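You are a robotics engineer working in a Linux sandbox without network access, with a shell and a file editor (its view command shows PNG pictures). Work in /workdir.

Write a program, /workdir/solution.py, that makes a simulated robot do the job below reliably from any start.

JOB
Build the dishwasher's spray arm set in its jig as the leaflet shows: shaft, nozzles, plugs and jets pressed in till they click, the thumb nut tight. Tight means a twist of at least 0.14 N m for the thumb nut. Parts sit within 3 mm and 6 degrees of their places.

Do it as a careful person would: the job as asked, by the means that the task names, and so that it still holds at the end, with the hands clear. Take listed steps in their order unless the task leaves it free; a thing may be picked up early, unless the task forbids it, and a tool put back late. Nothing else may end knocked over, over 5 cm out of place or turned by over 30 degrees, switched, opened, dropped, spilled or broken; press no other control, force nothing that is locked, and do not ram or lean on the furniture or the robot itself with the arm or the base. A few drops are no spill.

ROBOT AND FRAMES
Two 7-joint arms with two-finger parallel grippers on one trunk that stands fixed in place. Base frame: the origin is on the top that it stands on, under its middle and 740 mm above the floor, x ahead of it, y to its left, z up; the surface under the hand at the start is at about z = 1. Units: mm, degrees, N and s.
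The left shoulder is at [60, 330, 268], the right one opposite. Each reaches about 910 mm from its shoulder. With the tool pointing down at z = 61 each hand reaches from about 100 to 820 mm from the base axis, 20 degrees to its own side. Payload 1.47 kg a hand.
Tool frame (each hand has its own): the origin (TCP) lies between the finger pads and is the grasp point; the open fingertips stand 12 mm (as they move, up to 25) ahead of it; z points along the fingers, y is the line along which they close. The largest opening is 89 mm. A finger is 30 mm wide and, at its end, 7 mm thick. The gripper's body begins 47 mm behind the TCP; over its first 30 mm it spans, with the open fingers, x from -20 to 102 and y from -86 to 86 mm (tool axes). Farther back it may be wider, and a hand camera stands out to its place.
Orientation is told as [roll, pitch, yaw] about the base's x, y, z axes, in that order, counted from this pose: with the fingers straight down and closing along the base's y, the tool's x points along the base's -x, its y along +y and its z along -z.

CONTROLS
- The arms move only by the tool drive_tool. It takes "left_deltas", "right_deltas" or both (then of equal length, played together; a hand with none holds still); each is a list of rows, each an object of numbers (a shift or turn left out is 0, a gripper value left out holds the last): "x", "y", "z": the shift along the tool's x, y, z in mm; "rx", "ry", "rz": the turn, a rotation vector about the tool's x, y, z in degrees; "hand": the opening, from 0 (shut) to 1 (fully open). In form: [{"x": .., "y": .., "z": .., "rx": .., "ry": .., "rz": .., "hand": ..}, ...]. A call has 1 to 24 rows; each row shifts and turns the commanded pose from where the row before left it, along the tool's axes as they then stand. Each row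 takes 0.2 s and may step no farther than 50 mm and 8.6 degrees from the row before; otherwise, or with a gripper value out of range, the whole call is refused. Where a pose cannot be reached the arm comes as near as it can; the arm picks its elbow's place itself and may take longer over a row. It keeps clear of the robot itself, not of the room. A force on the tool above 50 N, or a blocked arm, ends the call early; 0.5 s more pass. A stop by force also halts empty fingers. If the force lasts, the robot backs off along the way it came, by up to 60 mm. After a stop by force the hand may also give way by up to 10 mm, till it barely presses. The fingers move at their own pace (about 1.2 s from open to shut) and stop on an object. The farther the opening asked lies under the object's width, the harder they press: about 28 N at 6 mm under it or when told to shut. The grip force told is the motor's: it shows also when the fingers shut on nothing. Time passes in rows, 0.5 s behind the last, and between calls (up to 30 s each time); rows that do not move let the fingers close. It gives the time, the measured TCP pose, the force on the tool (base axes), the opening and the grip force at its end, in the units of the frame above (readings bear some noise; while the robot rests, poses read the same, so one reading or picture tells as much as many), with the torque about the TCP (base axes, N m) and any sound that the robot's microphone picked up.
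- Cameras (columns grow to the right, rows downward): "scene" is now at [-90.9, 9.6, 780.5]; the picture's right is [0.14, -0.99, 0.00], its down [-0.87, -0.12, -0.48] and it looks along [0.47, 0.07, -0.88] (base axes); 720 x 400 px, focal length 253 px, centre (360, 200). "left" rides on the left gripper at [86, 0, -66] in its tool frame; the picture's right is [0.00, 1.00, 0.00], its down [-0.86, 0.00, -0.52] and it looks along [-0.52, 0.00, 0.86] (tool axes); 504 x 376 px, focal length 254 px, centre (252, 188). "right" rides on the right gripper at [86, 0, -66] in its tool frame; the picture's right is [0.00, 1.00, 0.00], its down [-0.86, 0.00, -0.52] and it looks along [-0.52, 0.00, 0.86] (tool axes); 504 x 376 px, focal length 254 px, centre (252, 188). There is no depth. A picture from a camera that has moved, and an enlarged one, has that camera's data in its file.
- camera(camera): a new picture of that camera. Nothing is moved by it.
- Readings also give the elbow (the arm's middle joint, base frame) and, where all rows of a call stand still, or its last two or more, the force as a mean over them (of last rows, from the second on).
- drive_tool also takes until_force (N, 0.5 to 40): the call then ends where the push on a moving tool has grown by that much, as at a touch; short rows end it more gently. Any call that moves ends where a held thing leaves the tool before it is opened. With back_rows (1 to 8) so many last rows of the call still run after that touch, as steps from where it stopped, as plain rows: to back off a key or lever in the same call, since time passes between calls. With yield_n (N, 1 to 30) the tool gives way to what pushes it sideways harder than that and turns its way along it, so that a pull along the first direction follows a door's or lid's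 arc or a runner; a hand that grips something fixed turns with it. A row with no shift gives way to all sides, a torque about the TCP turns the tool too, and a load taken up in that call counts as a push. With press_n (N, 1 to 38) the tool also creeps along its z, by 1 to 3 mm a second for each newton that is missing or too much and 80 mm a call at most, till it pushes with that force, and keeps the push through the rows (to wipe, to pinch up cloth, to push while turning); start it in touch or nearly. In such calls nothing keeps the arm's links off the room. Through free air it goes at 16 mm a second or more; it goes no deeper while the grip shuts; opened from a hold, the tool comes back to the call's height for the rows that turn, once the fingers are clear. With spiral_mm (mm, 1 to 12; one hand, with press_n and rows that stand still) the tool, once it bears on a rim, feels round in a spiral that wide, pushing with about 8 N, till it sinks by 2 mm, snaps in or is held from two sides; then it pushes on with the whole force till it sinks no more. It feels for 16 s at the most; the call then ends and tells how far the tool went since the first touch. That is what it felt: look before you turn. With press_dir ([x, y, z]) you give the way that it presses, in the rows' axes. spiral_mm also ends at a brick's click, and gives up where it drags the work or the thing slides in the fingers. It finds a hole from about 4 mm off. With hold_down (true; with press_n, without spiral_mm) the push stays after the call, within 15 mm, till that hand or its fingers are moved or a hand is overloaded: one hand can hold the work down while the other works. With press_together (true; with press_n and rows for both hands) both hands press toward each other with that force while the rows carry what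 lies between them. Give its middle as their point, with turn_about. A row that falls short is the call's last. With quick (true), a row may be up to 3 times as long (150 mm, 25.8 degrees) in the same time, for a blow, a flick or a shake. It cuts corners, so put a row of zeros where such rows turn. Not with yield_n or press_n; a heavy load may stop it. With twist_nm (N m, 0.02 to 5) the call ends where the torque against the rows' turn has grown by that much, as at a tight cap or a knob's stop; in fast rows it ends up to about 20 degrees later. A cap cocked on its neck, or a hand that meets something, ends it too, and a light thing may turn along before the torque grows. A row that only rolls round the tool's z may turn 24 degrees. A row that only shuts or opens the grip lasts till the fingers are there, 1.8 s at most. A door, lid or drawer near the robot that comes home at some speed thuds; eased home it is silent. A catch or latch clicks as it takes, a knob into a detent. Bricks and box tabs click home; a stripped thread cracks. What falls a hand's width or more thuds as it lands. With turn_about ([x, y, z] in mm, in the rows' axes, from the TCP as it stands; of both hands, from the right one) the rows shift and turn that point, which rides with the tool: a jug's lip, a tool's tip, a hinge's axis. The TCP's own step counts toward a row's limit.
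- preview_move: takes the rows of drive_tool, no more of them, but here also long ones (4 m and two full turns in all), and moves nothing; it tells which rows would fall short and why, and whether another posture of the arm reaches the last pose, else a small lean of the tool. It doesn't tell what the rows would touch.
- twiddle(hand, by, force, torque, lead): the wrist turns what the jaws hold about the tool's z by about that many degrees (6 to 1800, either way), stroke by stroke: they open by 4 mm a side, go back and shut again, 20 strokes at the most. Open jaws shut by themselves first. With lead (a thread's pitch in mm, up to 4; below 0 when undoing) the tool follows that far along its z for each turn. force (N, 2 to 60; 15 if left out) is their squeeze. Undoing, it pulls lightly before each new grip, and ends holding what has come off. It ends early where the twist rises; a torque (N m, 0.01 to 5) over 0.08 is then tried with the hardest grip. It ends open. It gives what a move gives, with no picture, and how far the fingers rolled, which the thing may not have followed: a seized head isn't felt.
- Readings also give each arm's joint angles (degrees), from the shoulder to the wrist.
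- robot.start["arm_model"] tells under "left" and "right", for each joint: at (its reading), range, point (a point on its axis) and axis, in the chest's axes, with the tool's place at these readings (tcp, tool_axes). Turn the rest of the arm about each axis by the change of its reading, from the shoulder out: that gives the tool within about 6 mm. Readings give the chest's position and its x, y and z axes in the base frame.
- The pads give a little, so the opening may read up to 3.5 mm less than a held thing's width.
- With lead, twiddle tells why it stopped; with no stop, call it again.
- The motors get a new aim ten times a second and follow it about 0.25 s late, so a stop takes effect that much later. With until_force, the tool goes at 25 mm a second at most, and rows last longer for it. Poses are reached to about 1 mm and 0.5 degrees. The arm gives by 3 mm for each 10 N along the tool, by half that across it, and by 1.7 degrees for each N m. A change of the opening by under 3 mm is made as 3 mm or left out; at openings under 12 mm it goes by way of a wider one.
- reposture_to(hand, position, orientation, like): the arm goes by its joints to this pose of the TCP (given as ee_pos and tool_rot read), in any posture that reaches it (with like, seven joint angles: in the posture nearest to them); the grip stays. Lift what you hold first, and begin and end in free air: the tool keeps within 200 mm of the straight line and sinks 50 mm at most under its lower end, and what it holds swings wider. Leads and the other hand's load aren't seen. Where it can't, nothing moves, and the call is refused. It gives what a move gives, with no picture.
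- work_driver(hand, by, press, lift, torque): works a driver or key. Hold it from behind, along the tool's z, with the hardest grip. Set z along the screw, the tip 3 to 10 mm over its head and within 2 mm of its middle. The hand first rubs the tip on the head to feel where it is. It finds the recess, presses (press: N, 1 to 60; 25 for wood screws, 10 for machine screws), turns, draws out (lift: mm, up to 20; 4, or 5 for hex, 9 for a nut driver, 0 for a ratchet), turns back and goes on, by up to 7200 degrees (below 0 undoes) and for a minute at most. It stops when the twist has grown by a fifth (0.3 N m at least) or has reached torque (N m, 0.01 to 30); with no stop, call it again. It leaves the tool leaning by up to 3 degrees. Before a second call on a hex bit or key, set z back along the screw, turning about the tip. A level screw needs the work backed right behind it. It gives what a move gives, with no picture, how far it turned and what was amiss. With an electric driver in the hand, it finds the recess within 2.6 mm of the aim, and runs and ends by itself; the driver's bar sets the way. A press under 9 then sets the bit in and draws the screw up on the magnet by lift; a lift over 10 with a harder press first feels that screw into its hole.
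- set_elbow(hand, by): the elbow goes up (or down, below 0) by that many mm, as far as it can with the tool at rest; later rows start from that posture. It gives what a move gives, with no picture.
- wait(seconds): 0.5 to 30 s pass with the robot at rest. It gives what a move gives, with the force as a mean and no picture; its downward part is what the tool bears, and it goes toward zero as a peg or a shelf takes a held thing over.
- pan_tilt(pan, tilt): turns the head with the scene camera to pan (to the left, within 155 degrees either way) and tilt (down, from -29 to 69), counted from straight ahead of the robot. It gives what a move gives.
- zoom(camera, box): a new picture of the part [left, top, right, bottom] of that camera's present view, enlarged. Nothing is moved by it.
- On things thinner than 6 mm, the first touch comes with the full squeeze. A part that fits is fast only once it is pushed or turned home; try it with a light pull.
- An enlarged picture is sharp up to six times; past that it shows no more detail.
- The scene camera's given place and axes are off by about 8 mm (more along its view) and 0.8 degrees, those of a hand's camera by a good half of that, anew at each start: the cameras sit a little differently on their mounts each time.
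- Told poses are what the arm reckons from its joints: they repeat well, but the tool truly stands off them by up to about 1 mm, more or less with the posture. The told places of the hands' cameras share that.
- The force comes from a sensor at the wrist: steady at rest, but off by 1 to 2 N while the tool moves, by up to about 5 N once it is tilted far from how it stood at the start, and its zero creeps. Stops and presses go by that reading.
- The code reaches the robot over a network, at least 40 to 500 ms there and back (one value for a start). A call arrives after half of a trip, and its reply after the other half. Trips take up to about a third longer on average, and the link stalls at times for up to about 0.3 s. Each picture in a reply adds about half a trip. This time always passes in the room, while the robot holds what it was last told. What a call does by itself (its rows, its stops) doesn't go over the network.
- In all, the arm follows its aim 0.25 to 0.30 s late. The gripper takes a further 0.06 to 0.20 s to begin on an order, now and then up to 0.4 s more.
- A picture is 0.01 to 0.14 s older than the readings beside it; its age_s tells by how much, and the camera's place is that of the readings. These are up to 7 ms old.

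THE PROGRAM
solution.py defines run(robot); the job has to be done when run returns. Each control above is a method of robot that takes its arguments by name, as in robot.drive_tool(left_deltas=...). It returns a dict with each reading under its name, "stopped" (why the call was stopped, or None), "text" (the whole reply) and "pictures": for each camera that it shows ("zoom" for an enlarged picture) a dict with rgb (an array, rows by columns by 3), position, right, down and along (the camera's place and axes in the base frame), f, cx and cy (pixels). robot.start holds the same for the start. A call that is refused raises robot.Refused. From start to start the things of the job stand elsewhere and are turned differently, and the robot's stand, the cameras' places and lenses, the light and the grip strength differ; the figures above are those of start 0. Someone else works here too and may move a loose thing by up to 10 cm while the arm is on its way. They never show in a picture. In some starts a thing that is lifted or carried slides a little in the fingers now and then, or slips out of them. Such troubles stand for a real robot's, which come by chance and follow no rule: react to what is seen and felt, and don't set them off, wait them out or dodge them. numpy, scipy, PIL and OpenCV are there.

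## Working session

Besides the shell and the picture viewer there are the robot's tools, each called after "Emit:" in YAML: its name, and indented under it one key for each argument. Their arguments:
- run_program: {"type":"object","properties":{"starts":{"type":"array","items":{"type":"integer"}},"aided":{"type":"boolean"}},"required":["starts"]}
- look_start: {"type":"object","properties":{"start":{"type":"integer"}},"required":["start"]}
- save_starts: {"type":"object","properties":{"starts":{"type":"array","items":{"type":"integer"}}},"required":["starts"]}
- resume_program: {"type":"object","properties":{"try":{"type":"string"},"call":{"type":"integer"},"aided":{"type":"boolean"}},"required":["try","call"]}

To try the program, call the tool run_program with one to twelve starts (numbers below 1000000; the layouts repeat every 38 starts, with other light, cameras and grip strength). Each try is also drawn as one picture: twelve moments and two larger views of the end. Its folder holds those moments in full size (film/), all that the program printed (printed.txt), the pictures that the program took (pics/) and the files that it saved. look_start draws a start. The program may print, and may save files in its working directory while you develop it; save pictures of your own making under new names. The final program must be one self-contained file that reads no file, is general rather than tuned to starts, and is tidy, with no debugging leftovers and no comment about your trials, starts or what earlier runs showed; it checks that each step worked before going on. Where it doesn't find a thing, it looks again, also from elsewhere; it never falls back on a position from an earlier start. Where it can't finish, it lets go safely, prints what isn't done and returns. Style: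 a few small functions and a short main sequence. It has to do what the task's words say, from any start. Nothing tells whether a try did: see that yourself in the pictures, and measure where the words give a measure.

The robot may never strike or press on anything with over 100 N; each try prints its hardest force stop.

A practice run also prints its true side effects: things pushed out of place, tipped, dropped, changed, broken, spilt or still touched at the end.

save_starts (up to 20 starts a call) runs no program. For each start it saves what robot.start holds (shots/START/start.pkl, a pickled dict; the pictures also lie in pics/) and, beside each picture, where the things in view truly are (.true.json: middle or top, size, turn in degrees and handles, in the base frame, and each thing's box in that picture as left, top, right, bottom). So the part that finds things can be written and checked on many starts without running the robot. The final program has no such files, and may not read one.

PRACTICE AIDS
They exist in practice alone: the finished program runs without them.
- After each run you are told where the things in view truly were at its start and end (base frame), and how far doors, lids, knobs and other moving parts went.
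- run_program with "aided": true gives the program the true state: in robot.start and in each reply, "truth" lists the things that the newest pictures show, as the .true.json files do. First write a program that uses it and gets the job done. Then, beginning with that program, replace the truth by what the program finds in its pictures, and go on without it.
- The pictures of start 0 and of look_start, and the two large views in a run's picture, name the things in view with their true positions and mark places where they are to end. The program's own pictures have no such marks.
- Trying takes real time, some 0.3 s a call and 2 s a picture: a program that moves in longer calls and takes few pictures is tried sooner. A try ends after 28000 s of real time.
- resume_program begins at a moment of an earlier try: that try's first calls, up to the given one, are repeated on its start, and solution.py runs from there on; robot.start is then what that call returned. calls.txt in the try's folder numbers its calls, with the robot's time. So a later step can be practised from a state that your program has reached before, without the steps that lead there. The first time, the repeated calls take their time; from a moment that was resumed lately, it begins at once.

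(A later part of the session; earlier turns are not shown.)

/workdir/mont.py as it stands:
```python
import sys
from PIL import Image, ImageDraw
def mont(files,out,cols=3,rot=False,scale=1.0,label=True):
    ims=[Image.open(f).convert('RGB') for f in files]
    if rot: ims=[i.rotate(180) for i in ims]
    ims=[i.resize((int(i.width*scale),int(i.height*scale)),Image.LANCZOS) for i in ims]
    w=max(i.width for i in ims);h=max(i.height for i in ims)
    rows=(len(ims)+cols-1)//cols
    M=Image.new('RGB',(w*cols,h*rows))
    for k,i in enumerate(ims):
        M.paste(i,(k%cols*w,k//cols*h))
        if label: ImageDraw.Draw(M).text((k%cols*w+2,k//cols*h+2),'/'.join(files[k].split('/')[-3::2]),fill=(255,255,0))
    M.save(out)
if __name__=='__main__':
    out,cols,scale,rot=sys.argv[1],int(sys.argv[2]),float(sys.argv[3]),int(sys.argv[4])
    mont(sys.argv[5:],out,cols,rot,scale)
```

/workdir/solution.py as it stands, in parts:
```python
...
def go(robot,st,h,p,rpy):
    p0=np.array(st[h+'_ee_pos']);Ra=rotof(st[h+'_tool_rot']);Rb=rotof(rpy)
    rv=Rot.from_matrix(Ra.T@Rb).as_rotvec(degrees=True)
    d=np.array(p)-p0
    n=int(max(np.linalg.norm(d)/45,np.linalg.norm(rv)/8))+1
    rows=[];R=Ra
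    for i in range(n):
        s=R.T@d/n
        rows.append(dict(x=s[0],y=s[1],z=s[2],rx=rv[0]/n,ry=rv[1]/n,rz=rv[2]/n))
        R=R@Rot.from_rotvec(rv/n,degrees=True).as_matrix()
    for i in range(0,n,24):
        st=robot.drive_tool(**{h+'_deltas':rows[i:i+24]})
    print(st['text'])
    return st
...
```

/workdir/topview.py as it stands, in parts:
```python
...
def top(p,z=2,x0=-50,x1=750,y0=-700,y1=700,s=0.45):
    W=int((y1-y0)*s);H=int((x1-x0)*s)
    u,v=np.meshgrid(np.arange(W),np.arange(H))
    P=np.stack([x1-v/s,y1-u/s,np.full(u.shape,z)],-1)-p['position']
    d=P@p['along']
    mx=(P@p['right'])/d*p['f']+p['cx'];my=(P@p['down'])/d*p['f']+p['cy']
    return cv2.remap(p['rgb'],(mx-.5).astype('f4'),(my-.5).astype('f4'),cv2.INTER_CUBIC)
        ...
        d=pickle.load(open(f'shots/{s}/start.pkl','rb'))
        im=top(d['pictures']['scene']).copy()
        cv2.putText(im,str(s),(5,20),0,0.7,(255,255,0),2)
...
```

View /tmp/top1.png

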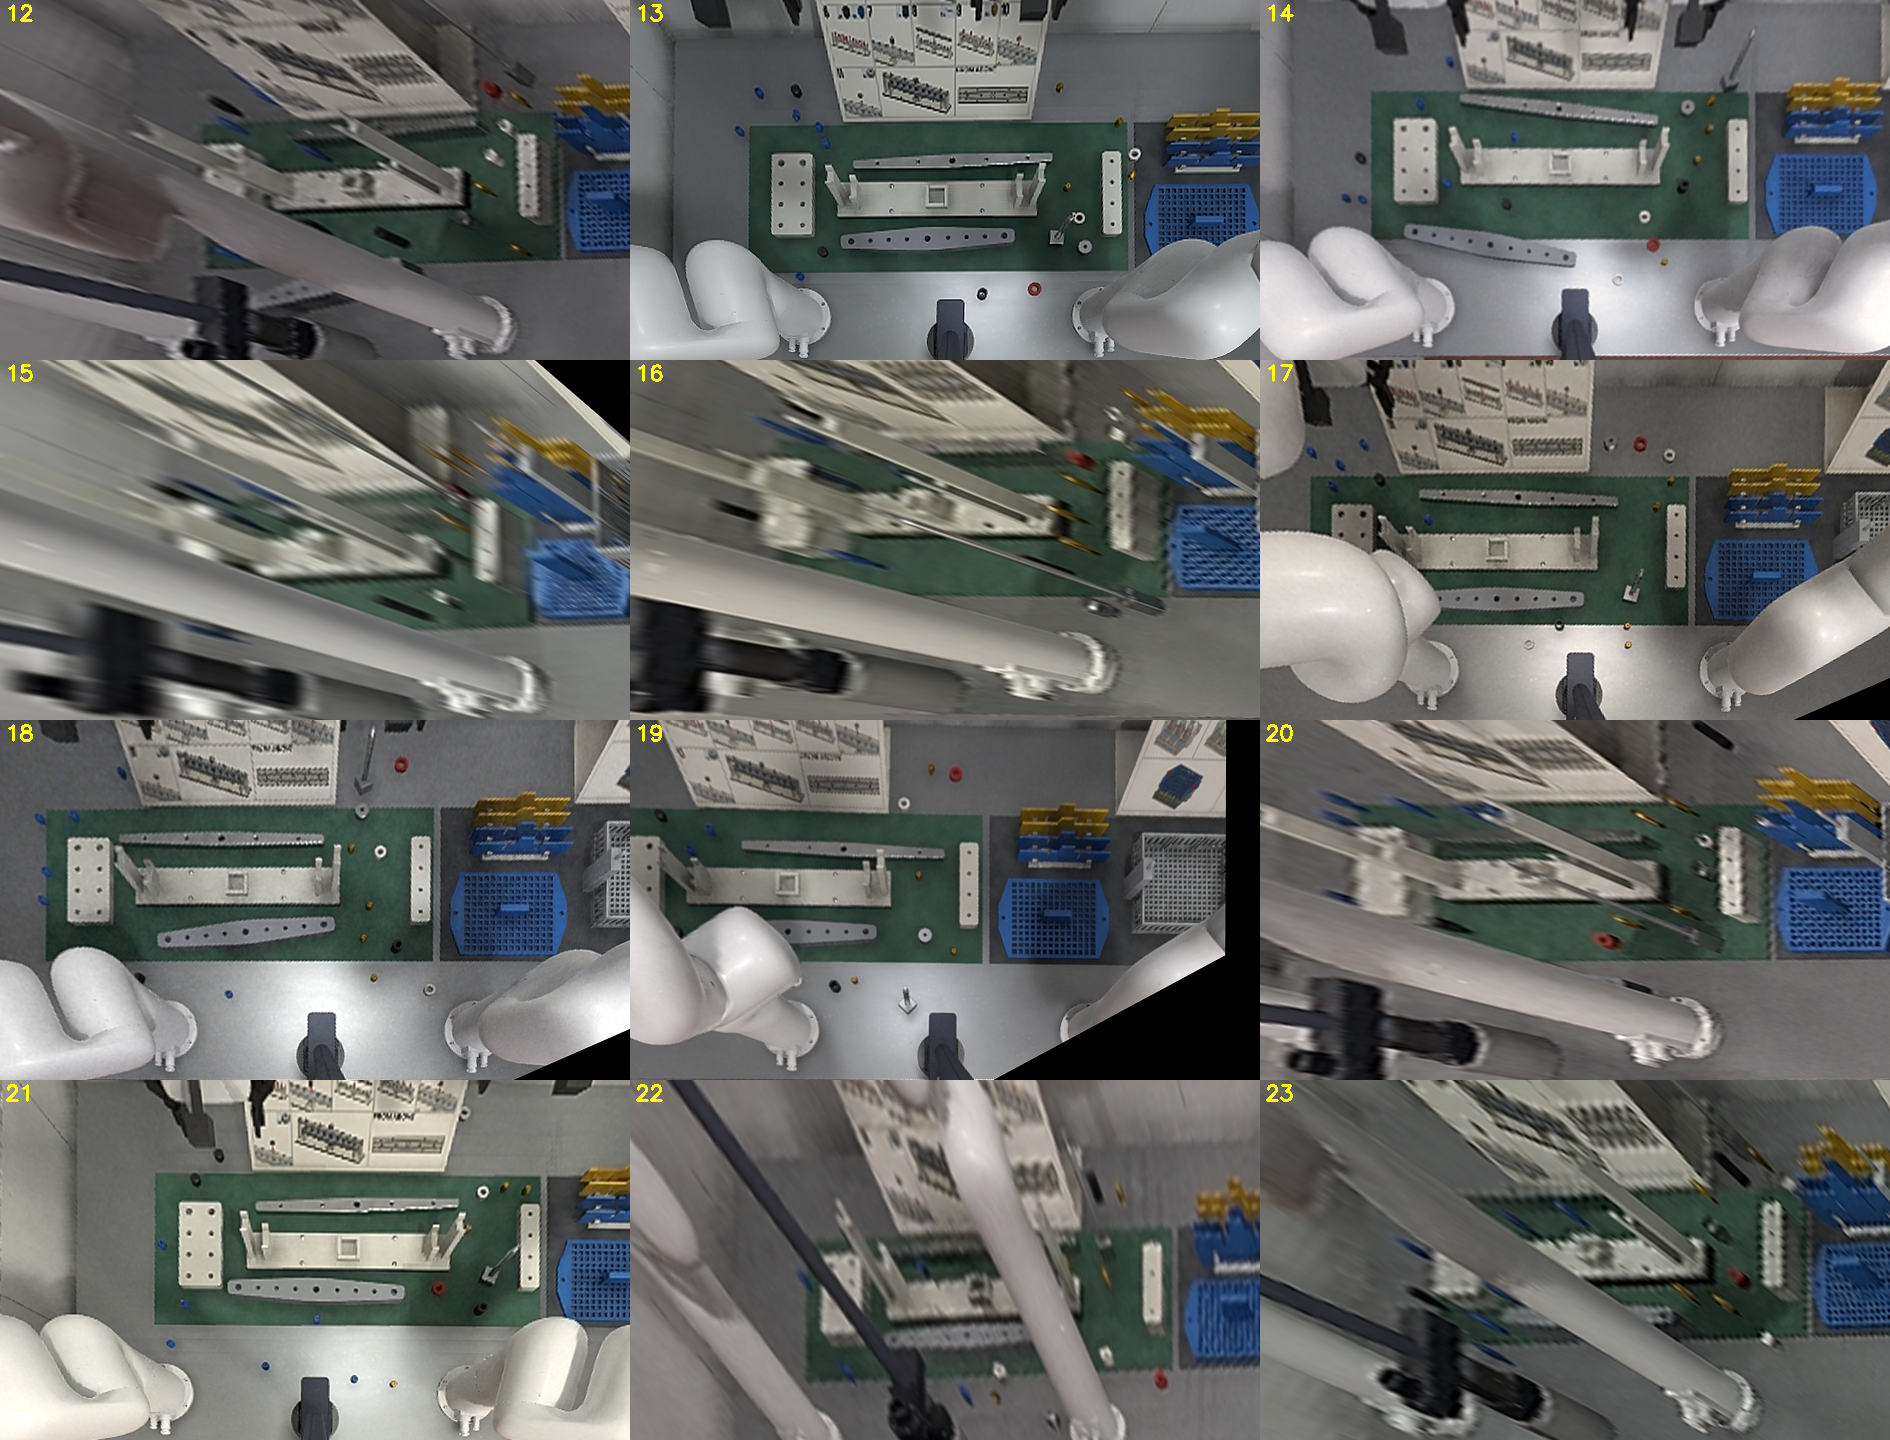

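View /tmp/top2.png

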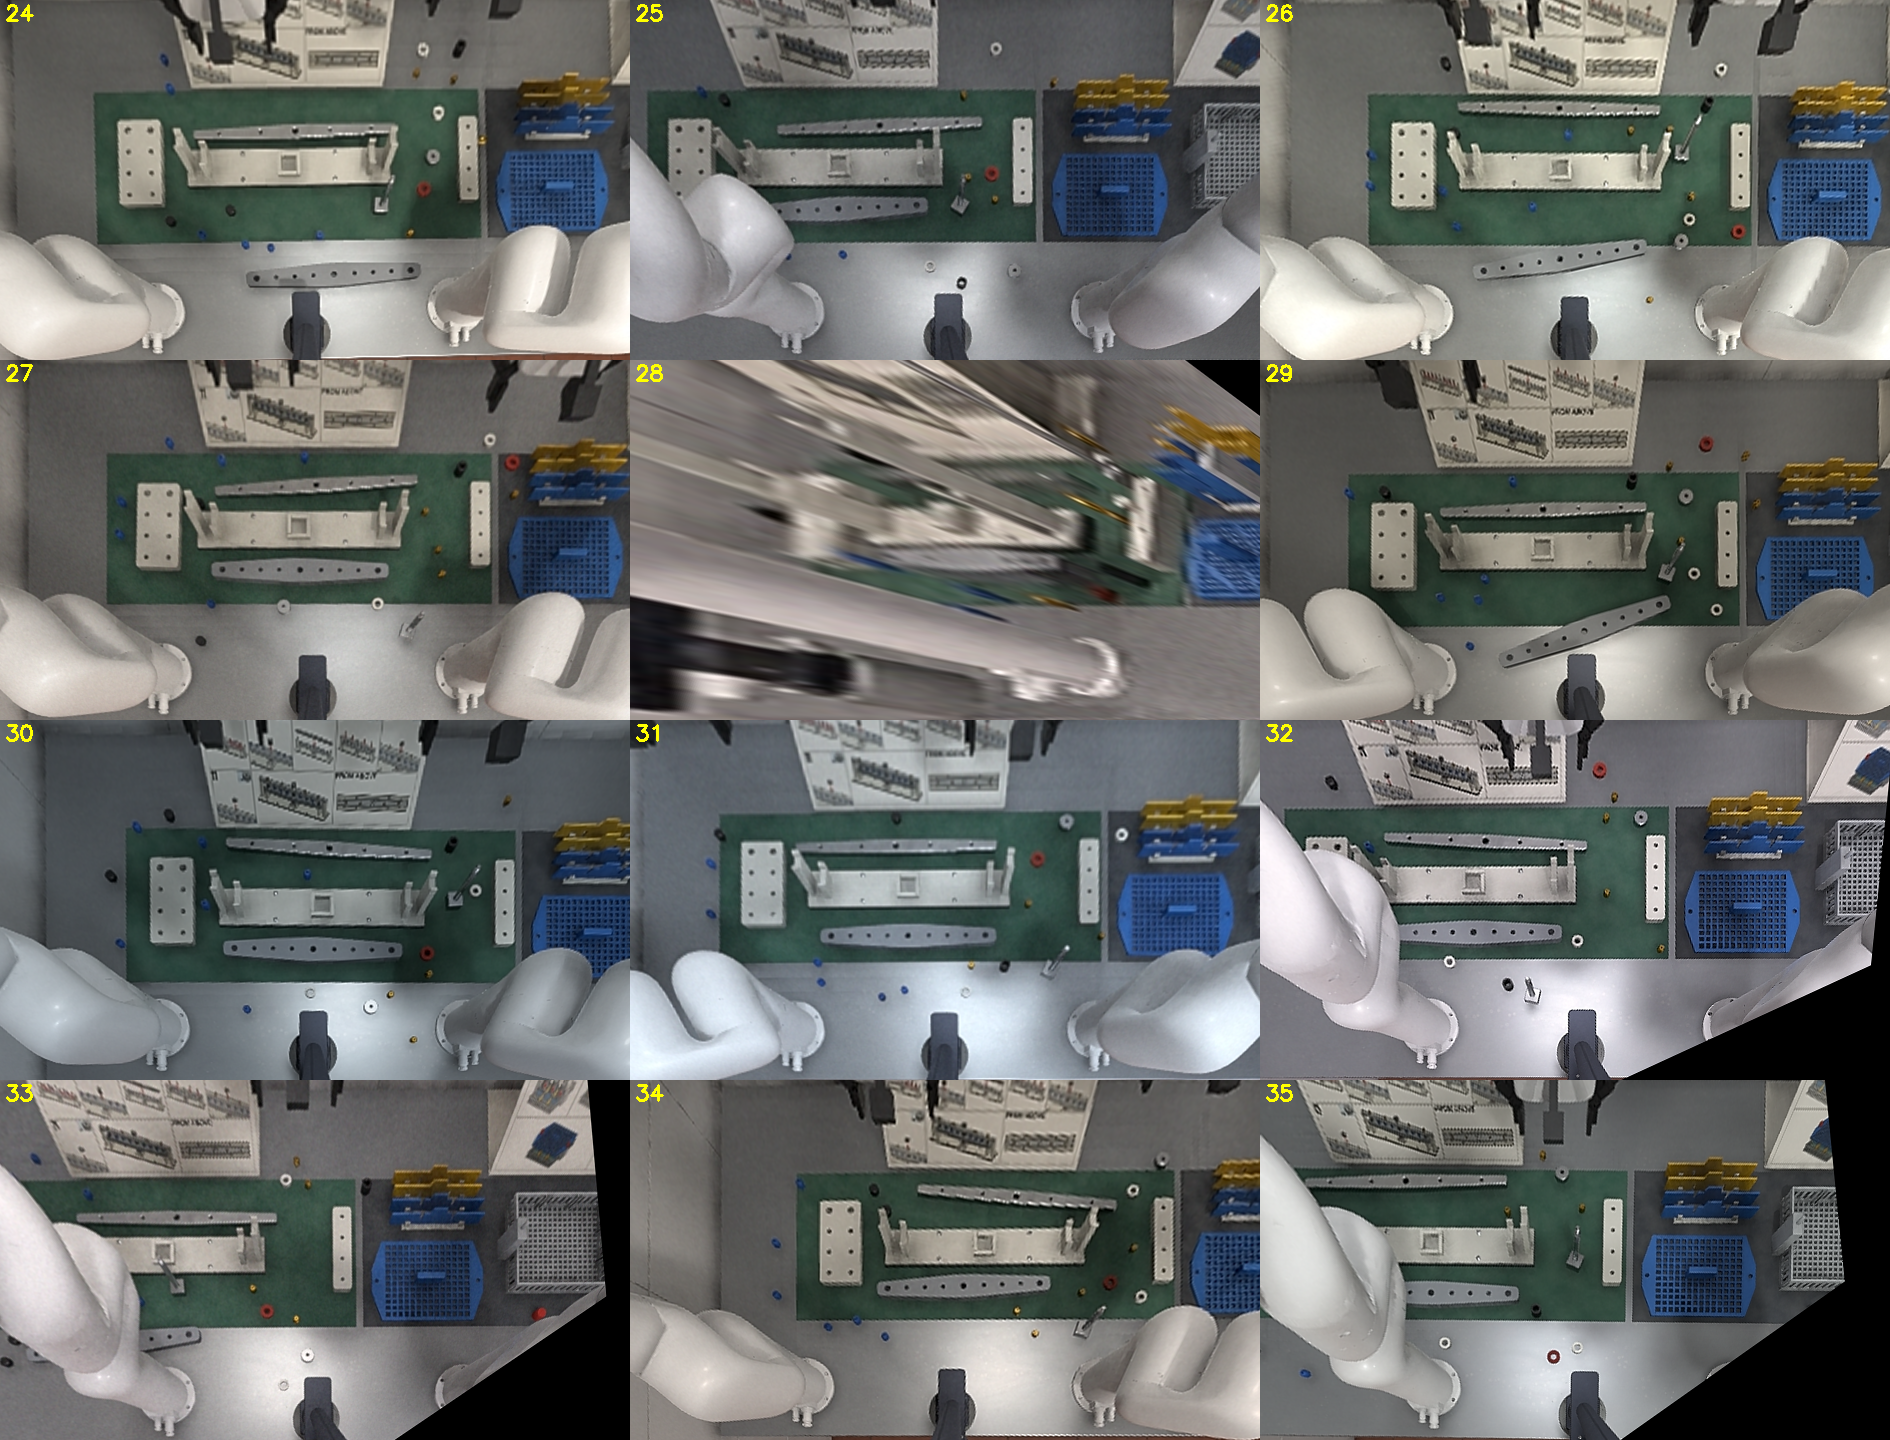

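View /workdir/shots/5/pics/000_scene.png

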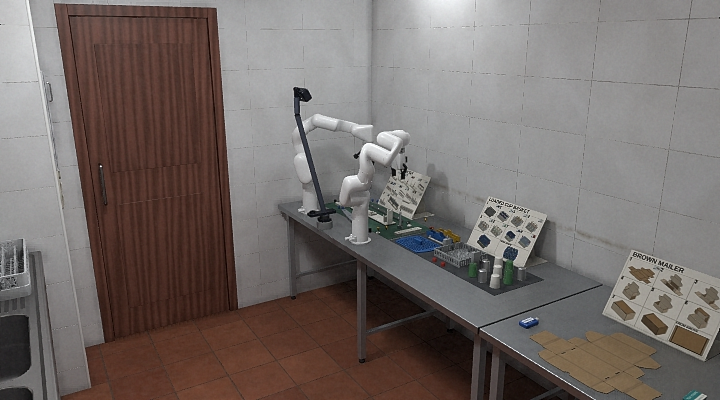

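```bash
cd /workdir; mkdir -p dev; cat > dev/base0.py <<'E'
import numpy as np, time, pickle
from PIL import Image
from scipy.spatial.transform import Rotation as Rot
np.set_printoptions(suppress=True,precision=2,linewidth=200)
R0=np.diag([-1.,1,-1])
def rotof(rpy): return Rot.from_euler('xyz',rpy,degrees=True).as_matrix()@R0
class B:
    def __init__(s,robot): s.r=robot; s.st=robot.start; s.pics=[]
    def call(s,name,**k):
        r=getattr(s.r,name)(**k)
        if 'left_ee_pos' in r: s.st=r
        return r
    def show(s,h,tag=''):
        st=s.st
        extra=[l for l in st['text'].split('\n') if not l.startswith(('left_','right_','chest','head pan','time_s','left joints','right joints'))]
        print(tag,st['time_s'],h,st[h+'_ee_pos'],st[h+'_tool_rot'],'F',st[h+'_force'],'T',st[h+'_wrist_torque'],'w',st[h+'_grip_width'],st[h+'_grip_force'],'q',np.round(st[h+'_joint angles']),st['stopped'],extra)
    def go(s,h,p,rpy,w=None,step=45,**kw):
        st=s.st
        p0=np.array(st[h+'_ee_pos']);Ra=rotof(st[h+'_tool_rot']);Rb=rotof(rpy) if np.ndim(rpy)==1 else rpy
        rv=Rot.from_matrix(Ra.T@Rb).as_rotvec(degrees=True)
        d=np.array(p)-p0
        n=int(max(np.linalg.norm(d)/step,np.linalg.norm(rv)/8))+1
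        rows=[];R=Ra
        for i in range(n):
            t=R.T@d/n
            rows.append(dict(x=t[0],y=t[1],z=t[2],rx=rv[0]/n,ry=rv[1]/n,rz=rv[2]/n))
            if w is not None: rows[-1]['hand']=w/88.9
            R=R@Rot.from_rotvec(rv/n,degrees=True).as_matrix()
        for i in range(0,n,24):
            s.call('drive_tool',**{h+'_deltas':rows[i:i+24]},**kw)
        s.show(h,'go')
    def rep(s,h,p,rpy,like=None):
        k={} if like is None else dict(like=like)
        try: s.call('reposture_to',hand=h,position=list(map(float,p)),orientation=list(map(float,rpy)),**k)
        except s.r.Refused as e: print('REFUSED',e)
        s.show(h,'rep')
    def grip(s,h,w):
        s.call('drive_tool',**{h+'_deltas':[{'hand':w/88.9}]}); s.show(h,'grip')
    def wait(s,t=0.5): s.call('wait',seconds=t)
    def pic(s,cam,P=None,zoom=1,tag=''):
        if P is None: r=s.call('camera',camera=cam); p=r['pictures'][cam]
        else:
            if cam=='scene':
                c=s.r.start['pictures']['scene'] if not hasattr(s,'scene') else s.scene
                pos,Rc,f,W,H=c['position'],np.array([c['right'],c['down'],c['along']]),c['f'],720,400
            else:
                R=rotof(s.st[cam+'_tool_rot']);pos=np.array(s.st[cam+'_ee_pos'])+R@[86.4,0,-66.4]
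                Rc=np.array([[0,1,0],[-.8564,0,-.5163],[-.5163,0,.8564]])@R.T;f,W,H=254.3,504,376
            q=Rc@(np.array(P)-pos);u,v=q[0]/q[2]*f+W/2,q[1]/q[2]*f+H/2
            w,h=W/zoom/2,H/zoom/2
            u=np.clip(u,w,W-w);v=np.clip(v,h,H-h)
            r=s.call('zoom',camera=cam,box=[float(u-w),float(v-h),float(u+w),float(v+h)]);p=r['pictures']['zoom']
        p=dict(p,cam=cam,tag=tag,truth=r.get('truth'),st={k:v for k,v in s.st.items() if k not in('pictures','arm_model')})
        s.pics.append(p); return p
    def save(s): pickle.dump(s.pics,open('pics.pkl','wb'))
E
cat dev/base0.py > solution.py; cat >> solution.py <<'E'
def run(robot):
    b=B(robot); t0=time.time()
    b.rep('left',[300,60,330],[0,0,90])
    b.rep('right',[300,-130,270],[0,0,90])
    b.go('right',[300,-150,400],[0,-59,90]);b.wait()
    r=robot.camera(camera='right'); print(r.keys(), r['text'])
    for w in (88,50,30,16,0):
        b.grip('left',w);b.wait()
        b.pic('right',[300,60,330],2.5)
    b.go('left',[300,60,330],[0,0,0]);b.wait()
    b.pic('right')
    for w in (16,88):
        b.grip('left',w);b.wait()
        b.pic('right',[300,60,330],2.5)
    b.grip('left',16);b.pic('left')
    b.grip('left',0);b.pic('left')
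    b.save(); print(time.time()-t0)
E
```

```text
(no output)
```

Emit:
run_program:
  starts: [0]
  aided: true

```text
start 0: the program ran to its end; ended at 47 s after 33 calls; force stops 0; side effects: none; picture: runs/005_start0/film.png
truly, at the start (base frame, mm): seal ring middle [529.0, -311.0, 6.0], turned 58.0 degrees; bearing bush middle [518.0, 10.0, 7.0], turned 95.0 degrees; bearing bush middle [251.0, -132.0, 7.0], turned 85.0 degrees; spacer sleeve middle [159.0, -113.0, 12.0], turned -77.0 degrees; wash arm middle [274.0, 103.0, 12.0], turned -88.0 degrees; rinse arm middle [461.0, 132.0, 10.0], turned -94.0 degrees; arm shaft middle [494.0, -186.0, 64.0], turned 48.0 degrees; flush plug middle [498.0, 498.0, 13.0], turned -82.0 degrees; flush plug middle [541.0, 553.0, 13.0], turned 170.0 degrees; wash nozzle middle [303.0, 355.0, 13.0], turned -81.0 degrees; wash nozzle middle [518.0, 351.0, 13.0], turned 98.0 degrees; wash nozzle middle [305.0, 521.0, 13.0], turned -53.0 degrees; wash nozzle middle [603.0, 411.0, 11.0], turned 142.0 degrees; rinse jet middle [440.0, -124.0, 13.0], turned 57.0 degrees; rinse jet middle [399.0, -172.0, 13.0], turned -16.0 degrees; rinse jet middle [548.0, -122.0, 11.0], turned 82.0 degrees
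truly, at the end (base frame, mm): seal ring middle [529.0, -311.0, 6.0], turned 58.0 degrees; bearing bush middle [518.0, 10.0, 7.0], turned 95.0 degrees; bearing bush middle [251.0, -132.0, 7.0], turned 85.0 degrees; spacer sleeve middle [159.0, -113.0, 12.0], turned -77.0 degrees; wash arm middle [274.0, 103.0, 12.0], turned -88.0 degrees; rinse arm middle [461.0, 132.0, 10.0], turned -94.0 degrees; arm shaft middle [494.0, -186.0, 64.0], turned 48.0 degrees; flush plug middle [498.0, 498.0, 13.0], turned -82.0 degrees; flush plug middle [541.0, 553.0, 13.0], turned 170.0 degrees; wash nozzle middle [303.0, 355.0, 13.0], turned -81.0 degrees; wash nozzle middle [518.0, 351.0, 13.0], turned 98.0 degrees; wash nozzle middle [107.0, 242.0, 11.0], turned -116.0 degrees; wash nozzle middle [231.0, 411.0, 13.0], turned -54.0 degrees; wash nozzle middle [305.0, 521.0, 13.0], turned -53.0 degrees; wash nozzle middle [603.0, 411.0, 11.0], turned 142.0 degrees; rinse jet middle [399.0, -172.0, 13.0], turned -16.0 degrees
rep 2.6 left [299.6, 59.4, 329.8] [0.1, -0.1, 90.2] F [-0.2, 0.3, -0.3] T [-0.06, -0.02, 0.01] w 88.8 0.1 q [ -2. -31.  39. 122.  19.  84. -60.] None []
rep 8.7 right [299.6, -130.1, 269.6] [0.0, -0.1, 90.1] F [0.0, 0.0, 0.1] T [0.0, 0.0, 0.0] w 88.8 0.1 q [  8. -37.  25. 139.  16.  75. 114.] None []
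go 11.2 right [300.5, -149.8, 401.1] [0.0, -58.9, 89.9] F [-0.3, -0.2, 0.2] T [-0.01, -0.02, -0.06] w 88.8 0.1 q [ 15. -50. -14. 146.  49.  80.  88.] None []
dict_keys(['stopped', 'text', 'taken', 'truth', 'pictures']) taken
grip 14.1 left [299.7, 59.7, 330.1] [0.0, 0.0, 90.0] F [-0.1, 0.5, -0.3] T [-0.09, -0.01, 0.01] w 88.8 0.0 q [ -2. -31.  38. 122.  19.  84. -60.] None []
grip 17.6 left [299.7, 59.8, 330.0] [0.0, 0.0, 90.0] F [0.0, 0.4, -0.2] T [-0.07, 0.0, 0.01] w 50.1 0.0 q [ -2. -31.  38. 122.  19.  84. -60.] None []
grip 21.0 left [299.7, 59.8, 330.0] [0.0, 0.0, 90.0] F [0.0, 0.5, -0.3] T [-0.08, 0.0, 0.01] w 30.0 0.1 q [ -2. -31.  38. 122.  19.  84. -60.] None []
grip 24.3 left [299.7, 59.8, 329.9] [0.0, 0.0, 90.1] F [0.0, 0.3, -0.3] T [-0.06, 0.0, 0.01] w 16.0 0.1 q [ -2. -31.  38. 122.  19.  84. -60.] None []
grip 27.6 left [299.7, 59.8, 329.9] [0.0, 0.0, 90.1] F [0.0, 0.5, -0.1] T [-0.07, 0.01, 0.01] w 0.0 22.7 q [ -2. -31.  38. 122.  19.  84. -60.] None []
go 32.8 left [299.9, 60.0, 329.8] [-0.1, -0.1, 0.0] F [-0.3, 0.1, 0.1] T [-0.01, -0.05, 0.01] w 0.0 22.6 q [  18.  -26.   24.  122.   10.   81. -142.] None []
grip 36.2 left [299.9, 60.0, 329.7] [-0.1, -0.1, 0.0] F [-0.3, 0.2, 0.1] T [-0.03, -0.05, 0.01] w 16.0 0.2 q [  18.  -26.   24.  123.   10.   81. -142.] None []
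grip 40.1 left [299.9, 59.9, 329.7] [-0.1, -0.1, 0.0] F [-0.5, 0.2, -0.1] T [-0.04, -0.08, 0.01] w 87.9 0.1 q [  18.  -26.   24.  123.   10.   81. -142.] None []
grip 44.3 left [299.9, 59.9, 329.6] [-0.1, -0.1, 0.0] F [-0.2, 0.2, 0.1] T [-0.03, -0.03, 0.01] w 15.7 0.1 q [  18.  -26.   24.  123.   10.   81. -142.] None []
grip 46.3 left [299.9, 59.9, 329.6] [-0.1, -0.1, 0.0] F [-0.3, 0.0, -0.1] T [-0.01, -0.05, 0.01] w 0.0 22.9 q [  18.  -26.   24.  123.   10.   81. -142.] None []
36.303319454193115
```

```bash
cd /workdir; d=$(ls -d runs/*|tail -1); ls $d; cat $d/printed.txt;  python3 mont.py /tmp/m.png 4 0.9 1 $(ls $d/pics/*.png | tail -n +4)
```

```text
calls.txt
film
film.png
pics
pics.pkl
printed.txt
solution.py
rep 2.6 left [299.6, 59.4, 329.8] [0.1, -0.1, 90.2] F [-0.2, 0.3, -0.3] T [-0.06, -0.02, 0.01] w 88.8 0.1 q [ -2. -31.  39. 122.  19.  84. -60.] None []
rep 8.7 right [299.6, -130.1, 269.6] [0.0, -0.1, 90.1] F [0.0, 0.0, 0.1] T [0.0, 0.0, 0.0] w 88.8 0.1 q [  8. -37.  25. 139.  16.  75. 114.] None []
go 11.2 right [300.5, -149.8, 401.1] [0.0, -58.9, 89.9] F [-0.3, -0.2, 0.2] T [-0.01, -0.02, -0.06] w 88.8 0.1 q [ 15. -50. -14. 146.  49.  80.  88.] None []
dict_keys(['stopped', 'text', 'taken', 'truth', 'pictures']) taken
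grip 14.1 left [299.7, 59.7, 330.1] [0.0, 0.0, 90.0] F [-0.1, 0.5, -0.3] T [-0.09, -0.01, 0.01] w 88.8 0.0 q [ -2. -31.  38. 122.  19.  84. -60.] None []
grip 17.6 left [299.7, 59.8, 330.0] [0.0, 0.0, 90.0] F [0.0, 0.4, -0.2] T [-0.07, 0.0, 0.01] w 50.1 0.0 q [ -2. -31.  38. 122.  19.  84. -60.] None []
grip 21.0 left [299.7, 59.8, 330.0] [0.0, 0.0, 90.0] F [0.0, 0.5, -0.3] T [-0.08, 0.0, 0.01] w 30.0 0.1 q [ -2. -31.  38. 122.  19.  84. -60.] None []
grip 24.3 left [299.7, 59.8, 329.9] [0.0, 0.0, 90.1] F [0.0, 0.3, -0.3] T [-0.06, 0.0, 0.01] w 16.0 0.1 q [ -2. -31.  38. 122.  19.  84. -60.] None []
grip 27.6 left [299.7, 59.8, 329.9] [0.0, 0.0, 90.1] F [0.0, 0.5, -0.1] T [-0.07, 0.01, 0.01] w 0.0 22.7 q [ -2. -31.  38. 122.  19.  84. -60.] None []
go 32.8 left [299.9, 60.0, 329.8] [-0.1, -0.1, 0.0] F [-0.3, 0.1, 0.1] T [-0.01, -0.05, 0.01] w 0.0 22.6 q [  18.  -26.   24.  122.   10.   81. -142.] None []
grip 36.2 left [299.9, 60.0, 329.7] [-0.1, -0.1, 0.0] F [-0.3, 0.2, 0.1] T [-0.03, -0.05, 0.01] w 16.0 0.2 q [  18.  -26.   24.  123.   10.   81. -142.] None []
grip 40.1 left [299.9, 59.9, 329.7] [-0.1, -0.1, 0.0] F [-0.5, 0.2, -0.1] T [-0.04, -0.08, 0.01] w 87.9 0.1 q [  18.  -26.   24.  123.   10.   81. -142.] None []
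grip 44.3 left [299.9, 59.9, 329.6] [-0.1, -0.1, 0.0] F [-0.2, 0.2, 0.1] T [-0.03, -0.03, 0.01] w 15.7 0.1 q [  18.  -26.   24.  123.   10.   81. -142.] None []
grip 46.3 left [299.9, 59.9, 329.6] [-0.1, -0.1, 0.0] F [-0.3, 0.0, -0.1] T [-0.01, -0.05, 0.01] w 0.0 22.9 q [  18.  -26.   24.  123.   10.   81. -142.] None []
36.303319454193115
```

View /tmp/m.png

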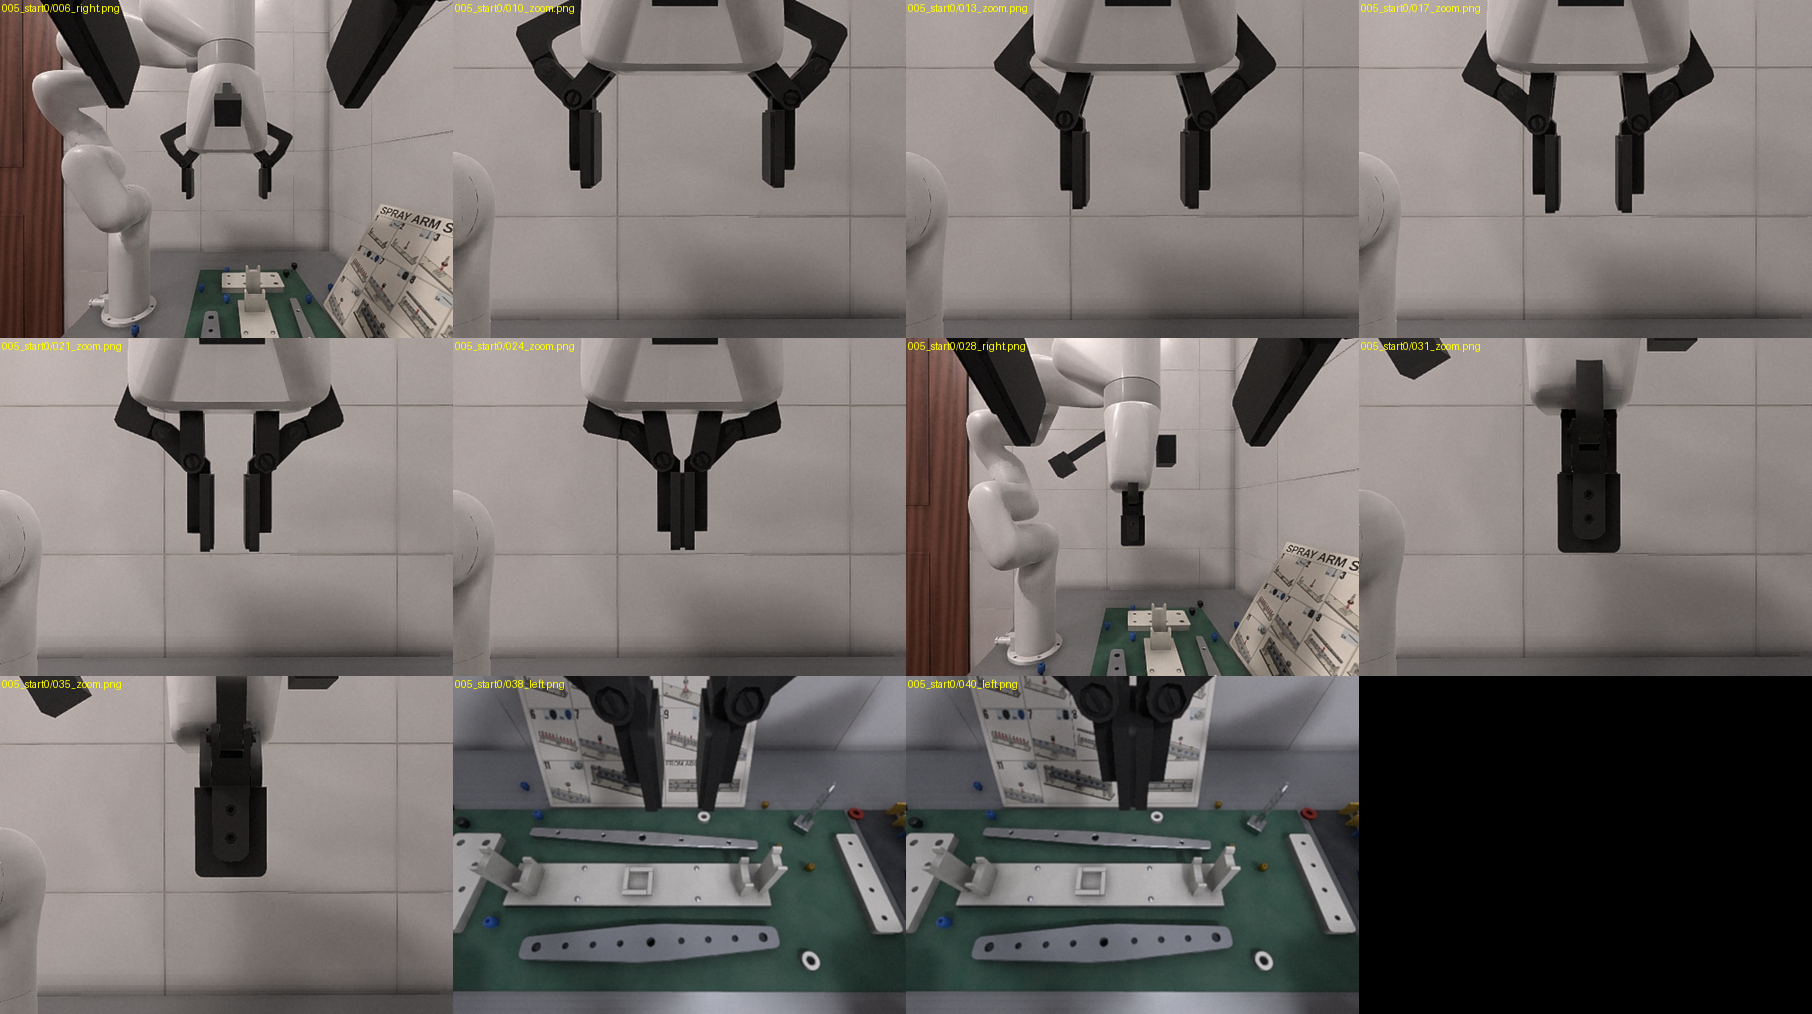

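```bash
cd /workdir; cat dev/base0.py > solution.py; cat >> solution.py <<'E'
def run(robot):
    b=B(robot); t0=time.time()
    b.go('left',[300,560,400],[0,0,30])
    b.rep('right',[300,-130,270],[0,0,90])
    # calibration views over the jig
    for p,rpy in [([370,60,220],[0,0,90]),([370,0,200],[0,0,180]),([300,100,200],[0,30,135]),([370,100,200],[0,30,230])]:
        b.go('right',p,rpy);b.wait();b.pic('right',tag='cal');b.pic('right',[370,130,15],2,tag='cal')
    b.go('right',[370,0,200],[0,0,90]);b.wait()
    b.pic('right',[370,130,15],6);b.pic('right',[370,-70,60],3);b.pic('right',[370,330,60],6)
    b.go('right',[370,-100,200],[0,0,20])
    b.go('right',[330,-220,100],[0,-15,20]);b.wait()
    for P in ([399,-172,13],[529,-311,6]): b.pic('right',P,6)
    b.pic('right',[494,-186,64],2.5)
    b.go('right',[260,-100,150],[0,0,100])
    b.go('right',[250,-80,100],[0,-10,180]);b.wait()
    for P in ([251,-132,7],[159,-113,12],[115,-5,10],[140,45,10]): b.pic('right',P,6)
    b.go('right',[250,-180,300],[0,0,180])
    b.go('left',[430,440,110],[0,-15,0]);b.wait()
    for P in ([498,498,13],[518,351,13],[450,450,18]): b.pic('left',P,6)
    b.save(); print(time.time()-t0)
E
```

```text
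(no output)
```

Emit:
run_program:
  starts: [0]
  aided: true

```text
start 0: the program ran to its end; ended at 62 s after 42 calls; force stops 0; side effects: none; picture: runs/006_start0/film.png
truly, at the start (base frame, mm): seal ring middle [529.0, -311.0, 6.0], turned 58.0 degrees; bearing bush middle [518.0, 10.0, 7.0], turned 95.0 degrees; bearing bush middle [251.0, -132.0, 7.0], turned 85.0 degrees; spacer sleeve middle [159.0, -113.0, 12.0], turned -77.0 degrees; wash arm middle [274.0, 103.0, 12.0], turned -88.0 degrees; rinse arm middle [461.0, 132.0, 10.0], turned -94.0 degrees; arm shaft middle [494.0, -186.0, 64.0], turned 48.0 degrees; flush plug middle [498.0, 498.0, 13.0], turned -82.0 degrees; flush plug middle [541.0, 553.0, 13.0], turned 170.0 degrees; wash nozzle middle [303.0, 355.0, 13.0], turned -81.0 degrees; wash nozzle middle [518.0, 351.0, 13.0], turned 98.0 degrees; wash nozzle middle [305.0, 521.0, 13.0], turned -53.0 degrees; wash nozzle middle [603.0, 411.0, 11.0], turned 142.0 degrees; rinse jet middle [440.0, -124.0, 13.0], turned 57.0 degrees; rinse jet middle [399.0, -172.0, 13.0], turned -16.0 degrees; rinse jet middle [548.0, -122.0, 11.0], turned 82.0 degrees
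truly, at the end (base frame, mm): bearing bush middle [518.0, 10.0, 7.0], turned 95.0 degrees; bearing bush middle [251.0, -132.0, 7.0], turned 85.0 degrees; spacer sleeve middle [159.0, -113.0, 12.0], turned -77.0 degrees; wash arm middle [274.0, 103.0, 12.0], turned -88.0 degrees; rinse arm middle [461.0, 132.0, 10.0], turned -94.0 degrees; arm shaft middle [494.0, -186.0, 64.0], turned 48.0 degrees; flush plug middle [498.0, 498.0, 13.0], turned -82.0 degrees; flush plug middle [541.0, 553.0, 13.0], turned 170.0 degrees; wash nozzle middle [303.0, 355.0, 13.0], turned -81.0 degrees; wash nozzle middle [518.0, 351.0, 13.0], turned 98.0 degrees; wash nozzle middle [305.0, 521.0, 13.0], turned -53.0 degrees; wash nozzle middle [603.0, 411.0, 11.0], turned 142.0 degrees; rinse jet middle [440.0, -124.0, 13.0], turned 57.0 degrees; rinse jet middle [548.0, -122.0, 11.0], turned 82.0 degrees; rinse jet middle [138.0, 46.0, 11.0], turned 108.0 degrees; thumb nut middle [117.0, -4.0, 9.0], turned -114.0 degrees
go 3.0 left [300.7, 559.2, 400.2] [0.1, -0.1, 30.0] F [0.2, 0.3, -0.5] T [-0.05, 0.03, 0.01] w 88.8 0.1 q [  43.  -55.  -44.  110.  -37.  111. -151.] None []
rep 8.3 right [299.9, -130.2, 270.0] [0.1, -0.2, 89.9] F [0.1, -0.1, 0.1] T [0.01, 0.01, 0.0] w 88.8 0.1 q [-44. -71.  50. 135.  48. 102.  80.] None []
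go 10.2 right [369.8, 60.0, 219.0] [-0.1, 0.3, 89.9] F [0.0, -0.5, 0.1] T [0.07, -0.01, -0.01] w 88.8 0.0 q [-59. -61.  79. 106.  59.  91. 102.] None []
go 16.0 right [369.9, 0.5, 200.5] [-0.1, -0.3, -179.9] F [-0.1, 0.2, 0.2] T [-0.02, -0.02, -0.01] w 88.8 0.1 q [-50. -44.  81. 120.  46.  75.  12.] None []
go 21.4 right [299.6, 99.3, 199.2] [0.1, 30.5, 135.1] F [0.6, 0.1, -0.2] T [-0.02, 0.04, -0.04] w 88.8 0.0 q [-45. -48.  99. 104.  18.  74.  94.] None []
go 27.0 right [369.3, 100.1, 200.0] [-0.2, 30.2, -130.0] F [-0.1, 0.1, 0.1] T [0.0, 0.0, -0.02] w 88.8 0.1 q [-10.  -4.  65. 137.   4.  15.   2.] None []
go 33.9 right [371.4, 0.2, 199.7] [0.0, -0.1, 89.8] F [0.0, 0.5, 0.0] T [-0.06, 0.0, 0.0] w 88.8 0.1 q [-46. -27.  84. 122.  30.  65. 114.] None []
go 39.5 right [370.2, -100.6, 200.6] [0.0, 0.0, 19.8] F [0.2, 0.0, 0.2] T [-0.01, 0.03, 0.0] w 88.8 0.0 q [-43. -45.  67. 133.  43.  74. 161.] None []
go 41.7 right [330.0, -220.7, 100.1] [-0.1, -14.8, 20.4] F [-0.4, 0.3, 0.1] T [-0.04, -0.06, -0.03] w 88.8 0.0 q [-12. -41.  47. 172.  51.  34. 148.] None []
go 47.6 right [259.2, -100.3, 149.8] [-0.4, -0.2, 100.0] F [0.1, -0.2, 0.2] T [0.01, -0.01, 0.0] w 88.8 0.0 q [  6. -36.  43. 155.  29.  56. 106.] None []
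go 50.7 right [250.7, -80.2, 100.5] [0.3, -10.2, -179.8] F [-0.2, -0.2, 0.2] T [0.03, -0.04, -0.01] w 88.8 0.1 q [ 17. -14.  32. 152.  20.  50.  34.] None []
go 56.1 right [249.7, -179.7, 299.1] [-0.6, -0.1, -180.0] F [0.3, 0.2, 0.0] T [-0.03, 0.05, -0.01] w 88.8 0.0 q [ 16. -50.  14. 144.  11.  86.  24.] None []
go 59.4 left [428.8, 439.7, 110.0] [-0.1, -14.8, 0.0] F [-0.4, 0.1, -0.2] T [-0.02, -0.06, -0.01] w 88.8 0.2 q [  60.  -65.  -79.  150.  -76.   61. -148.] None []
56.29492735862732
```

```bash
cd /workdir; d=$(ls -d runs/*|tail -1);  python3 mont.py /tmp/m.png 4 0.9 1 $(ls $d/pics/*.png | tail -n +9)
```

```text
(no output)
```

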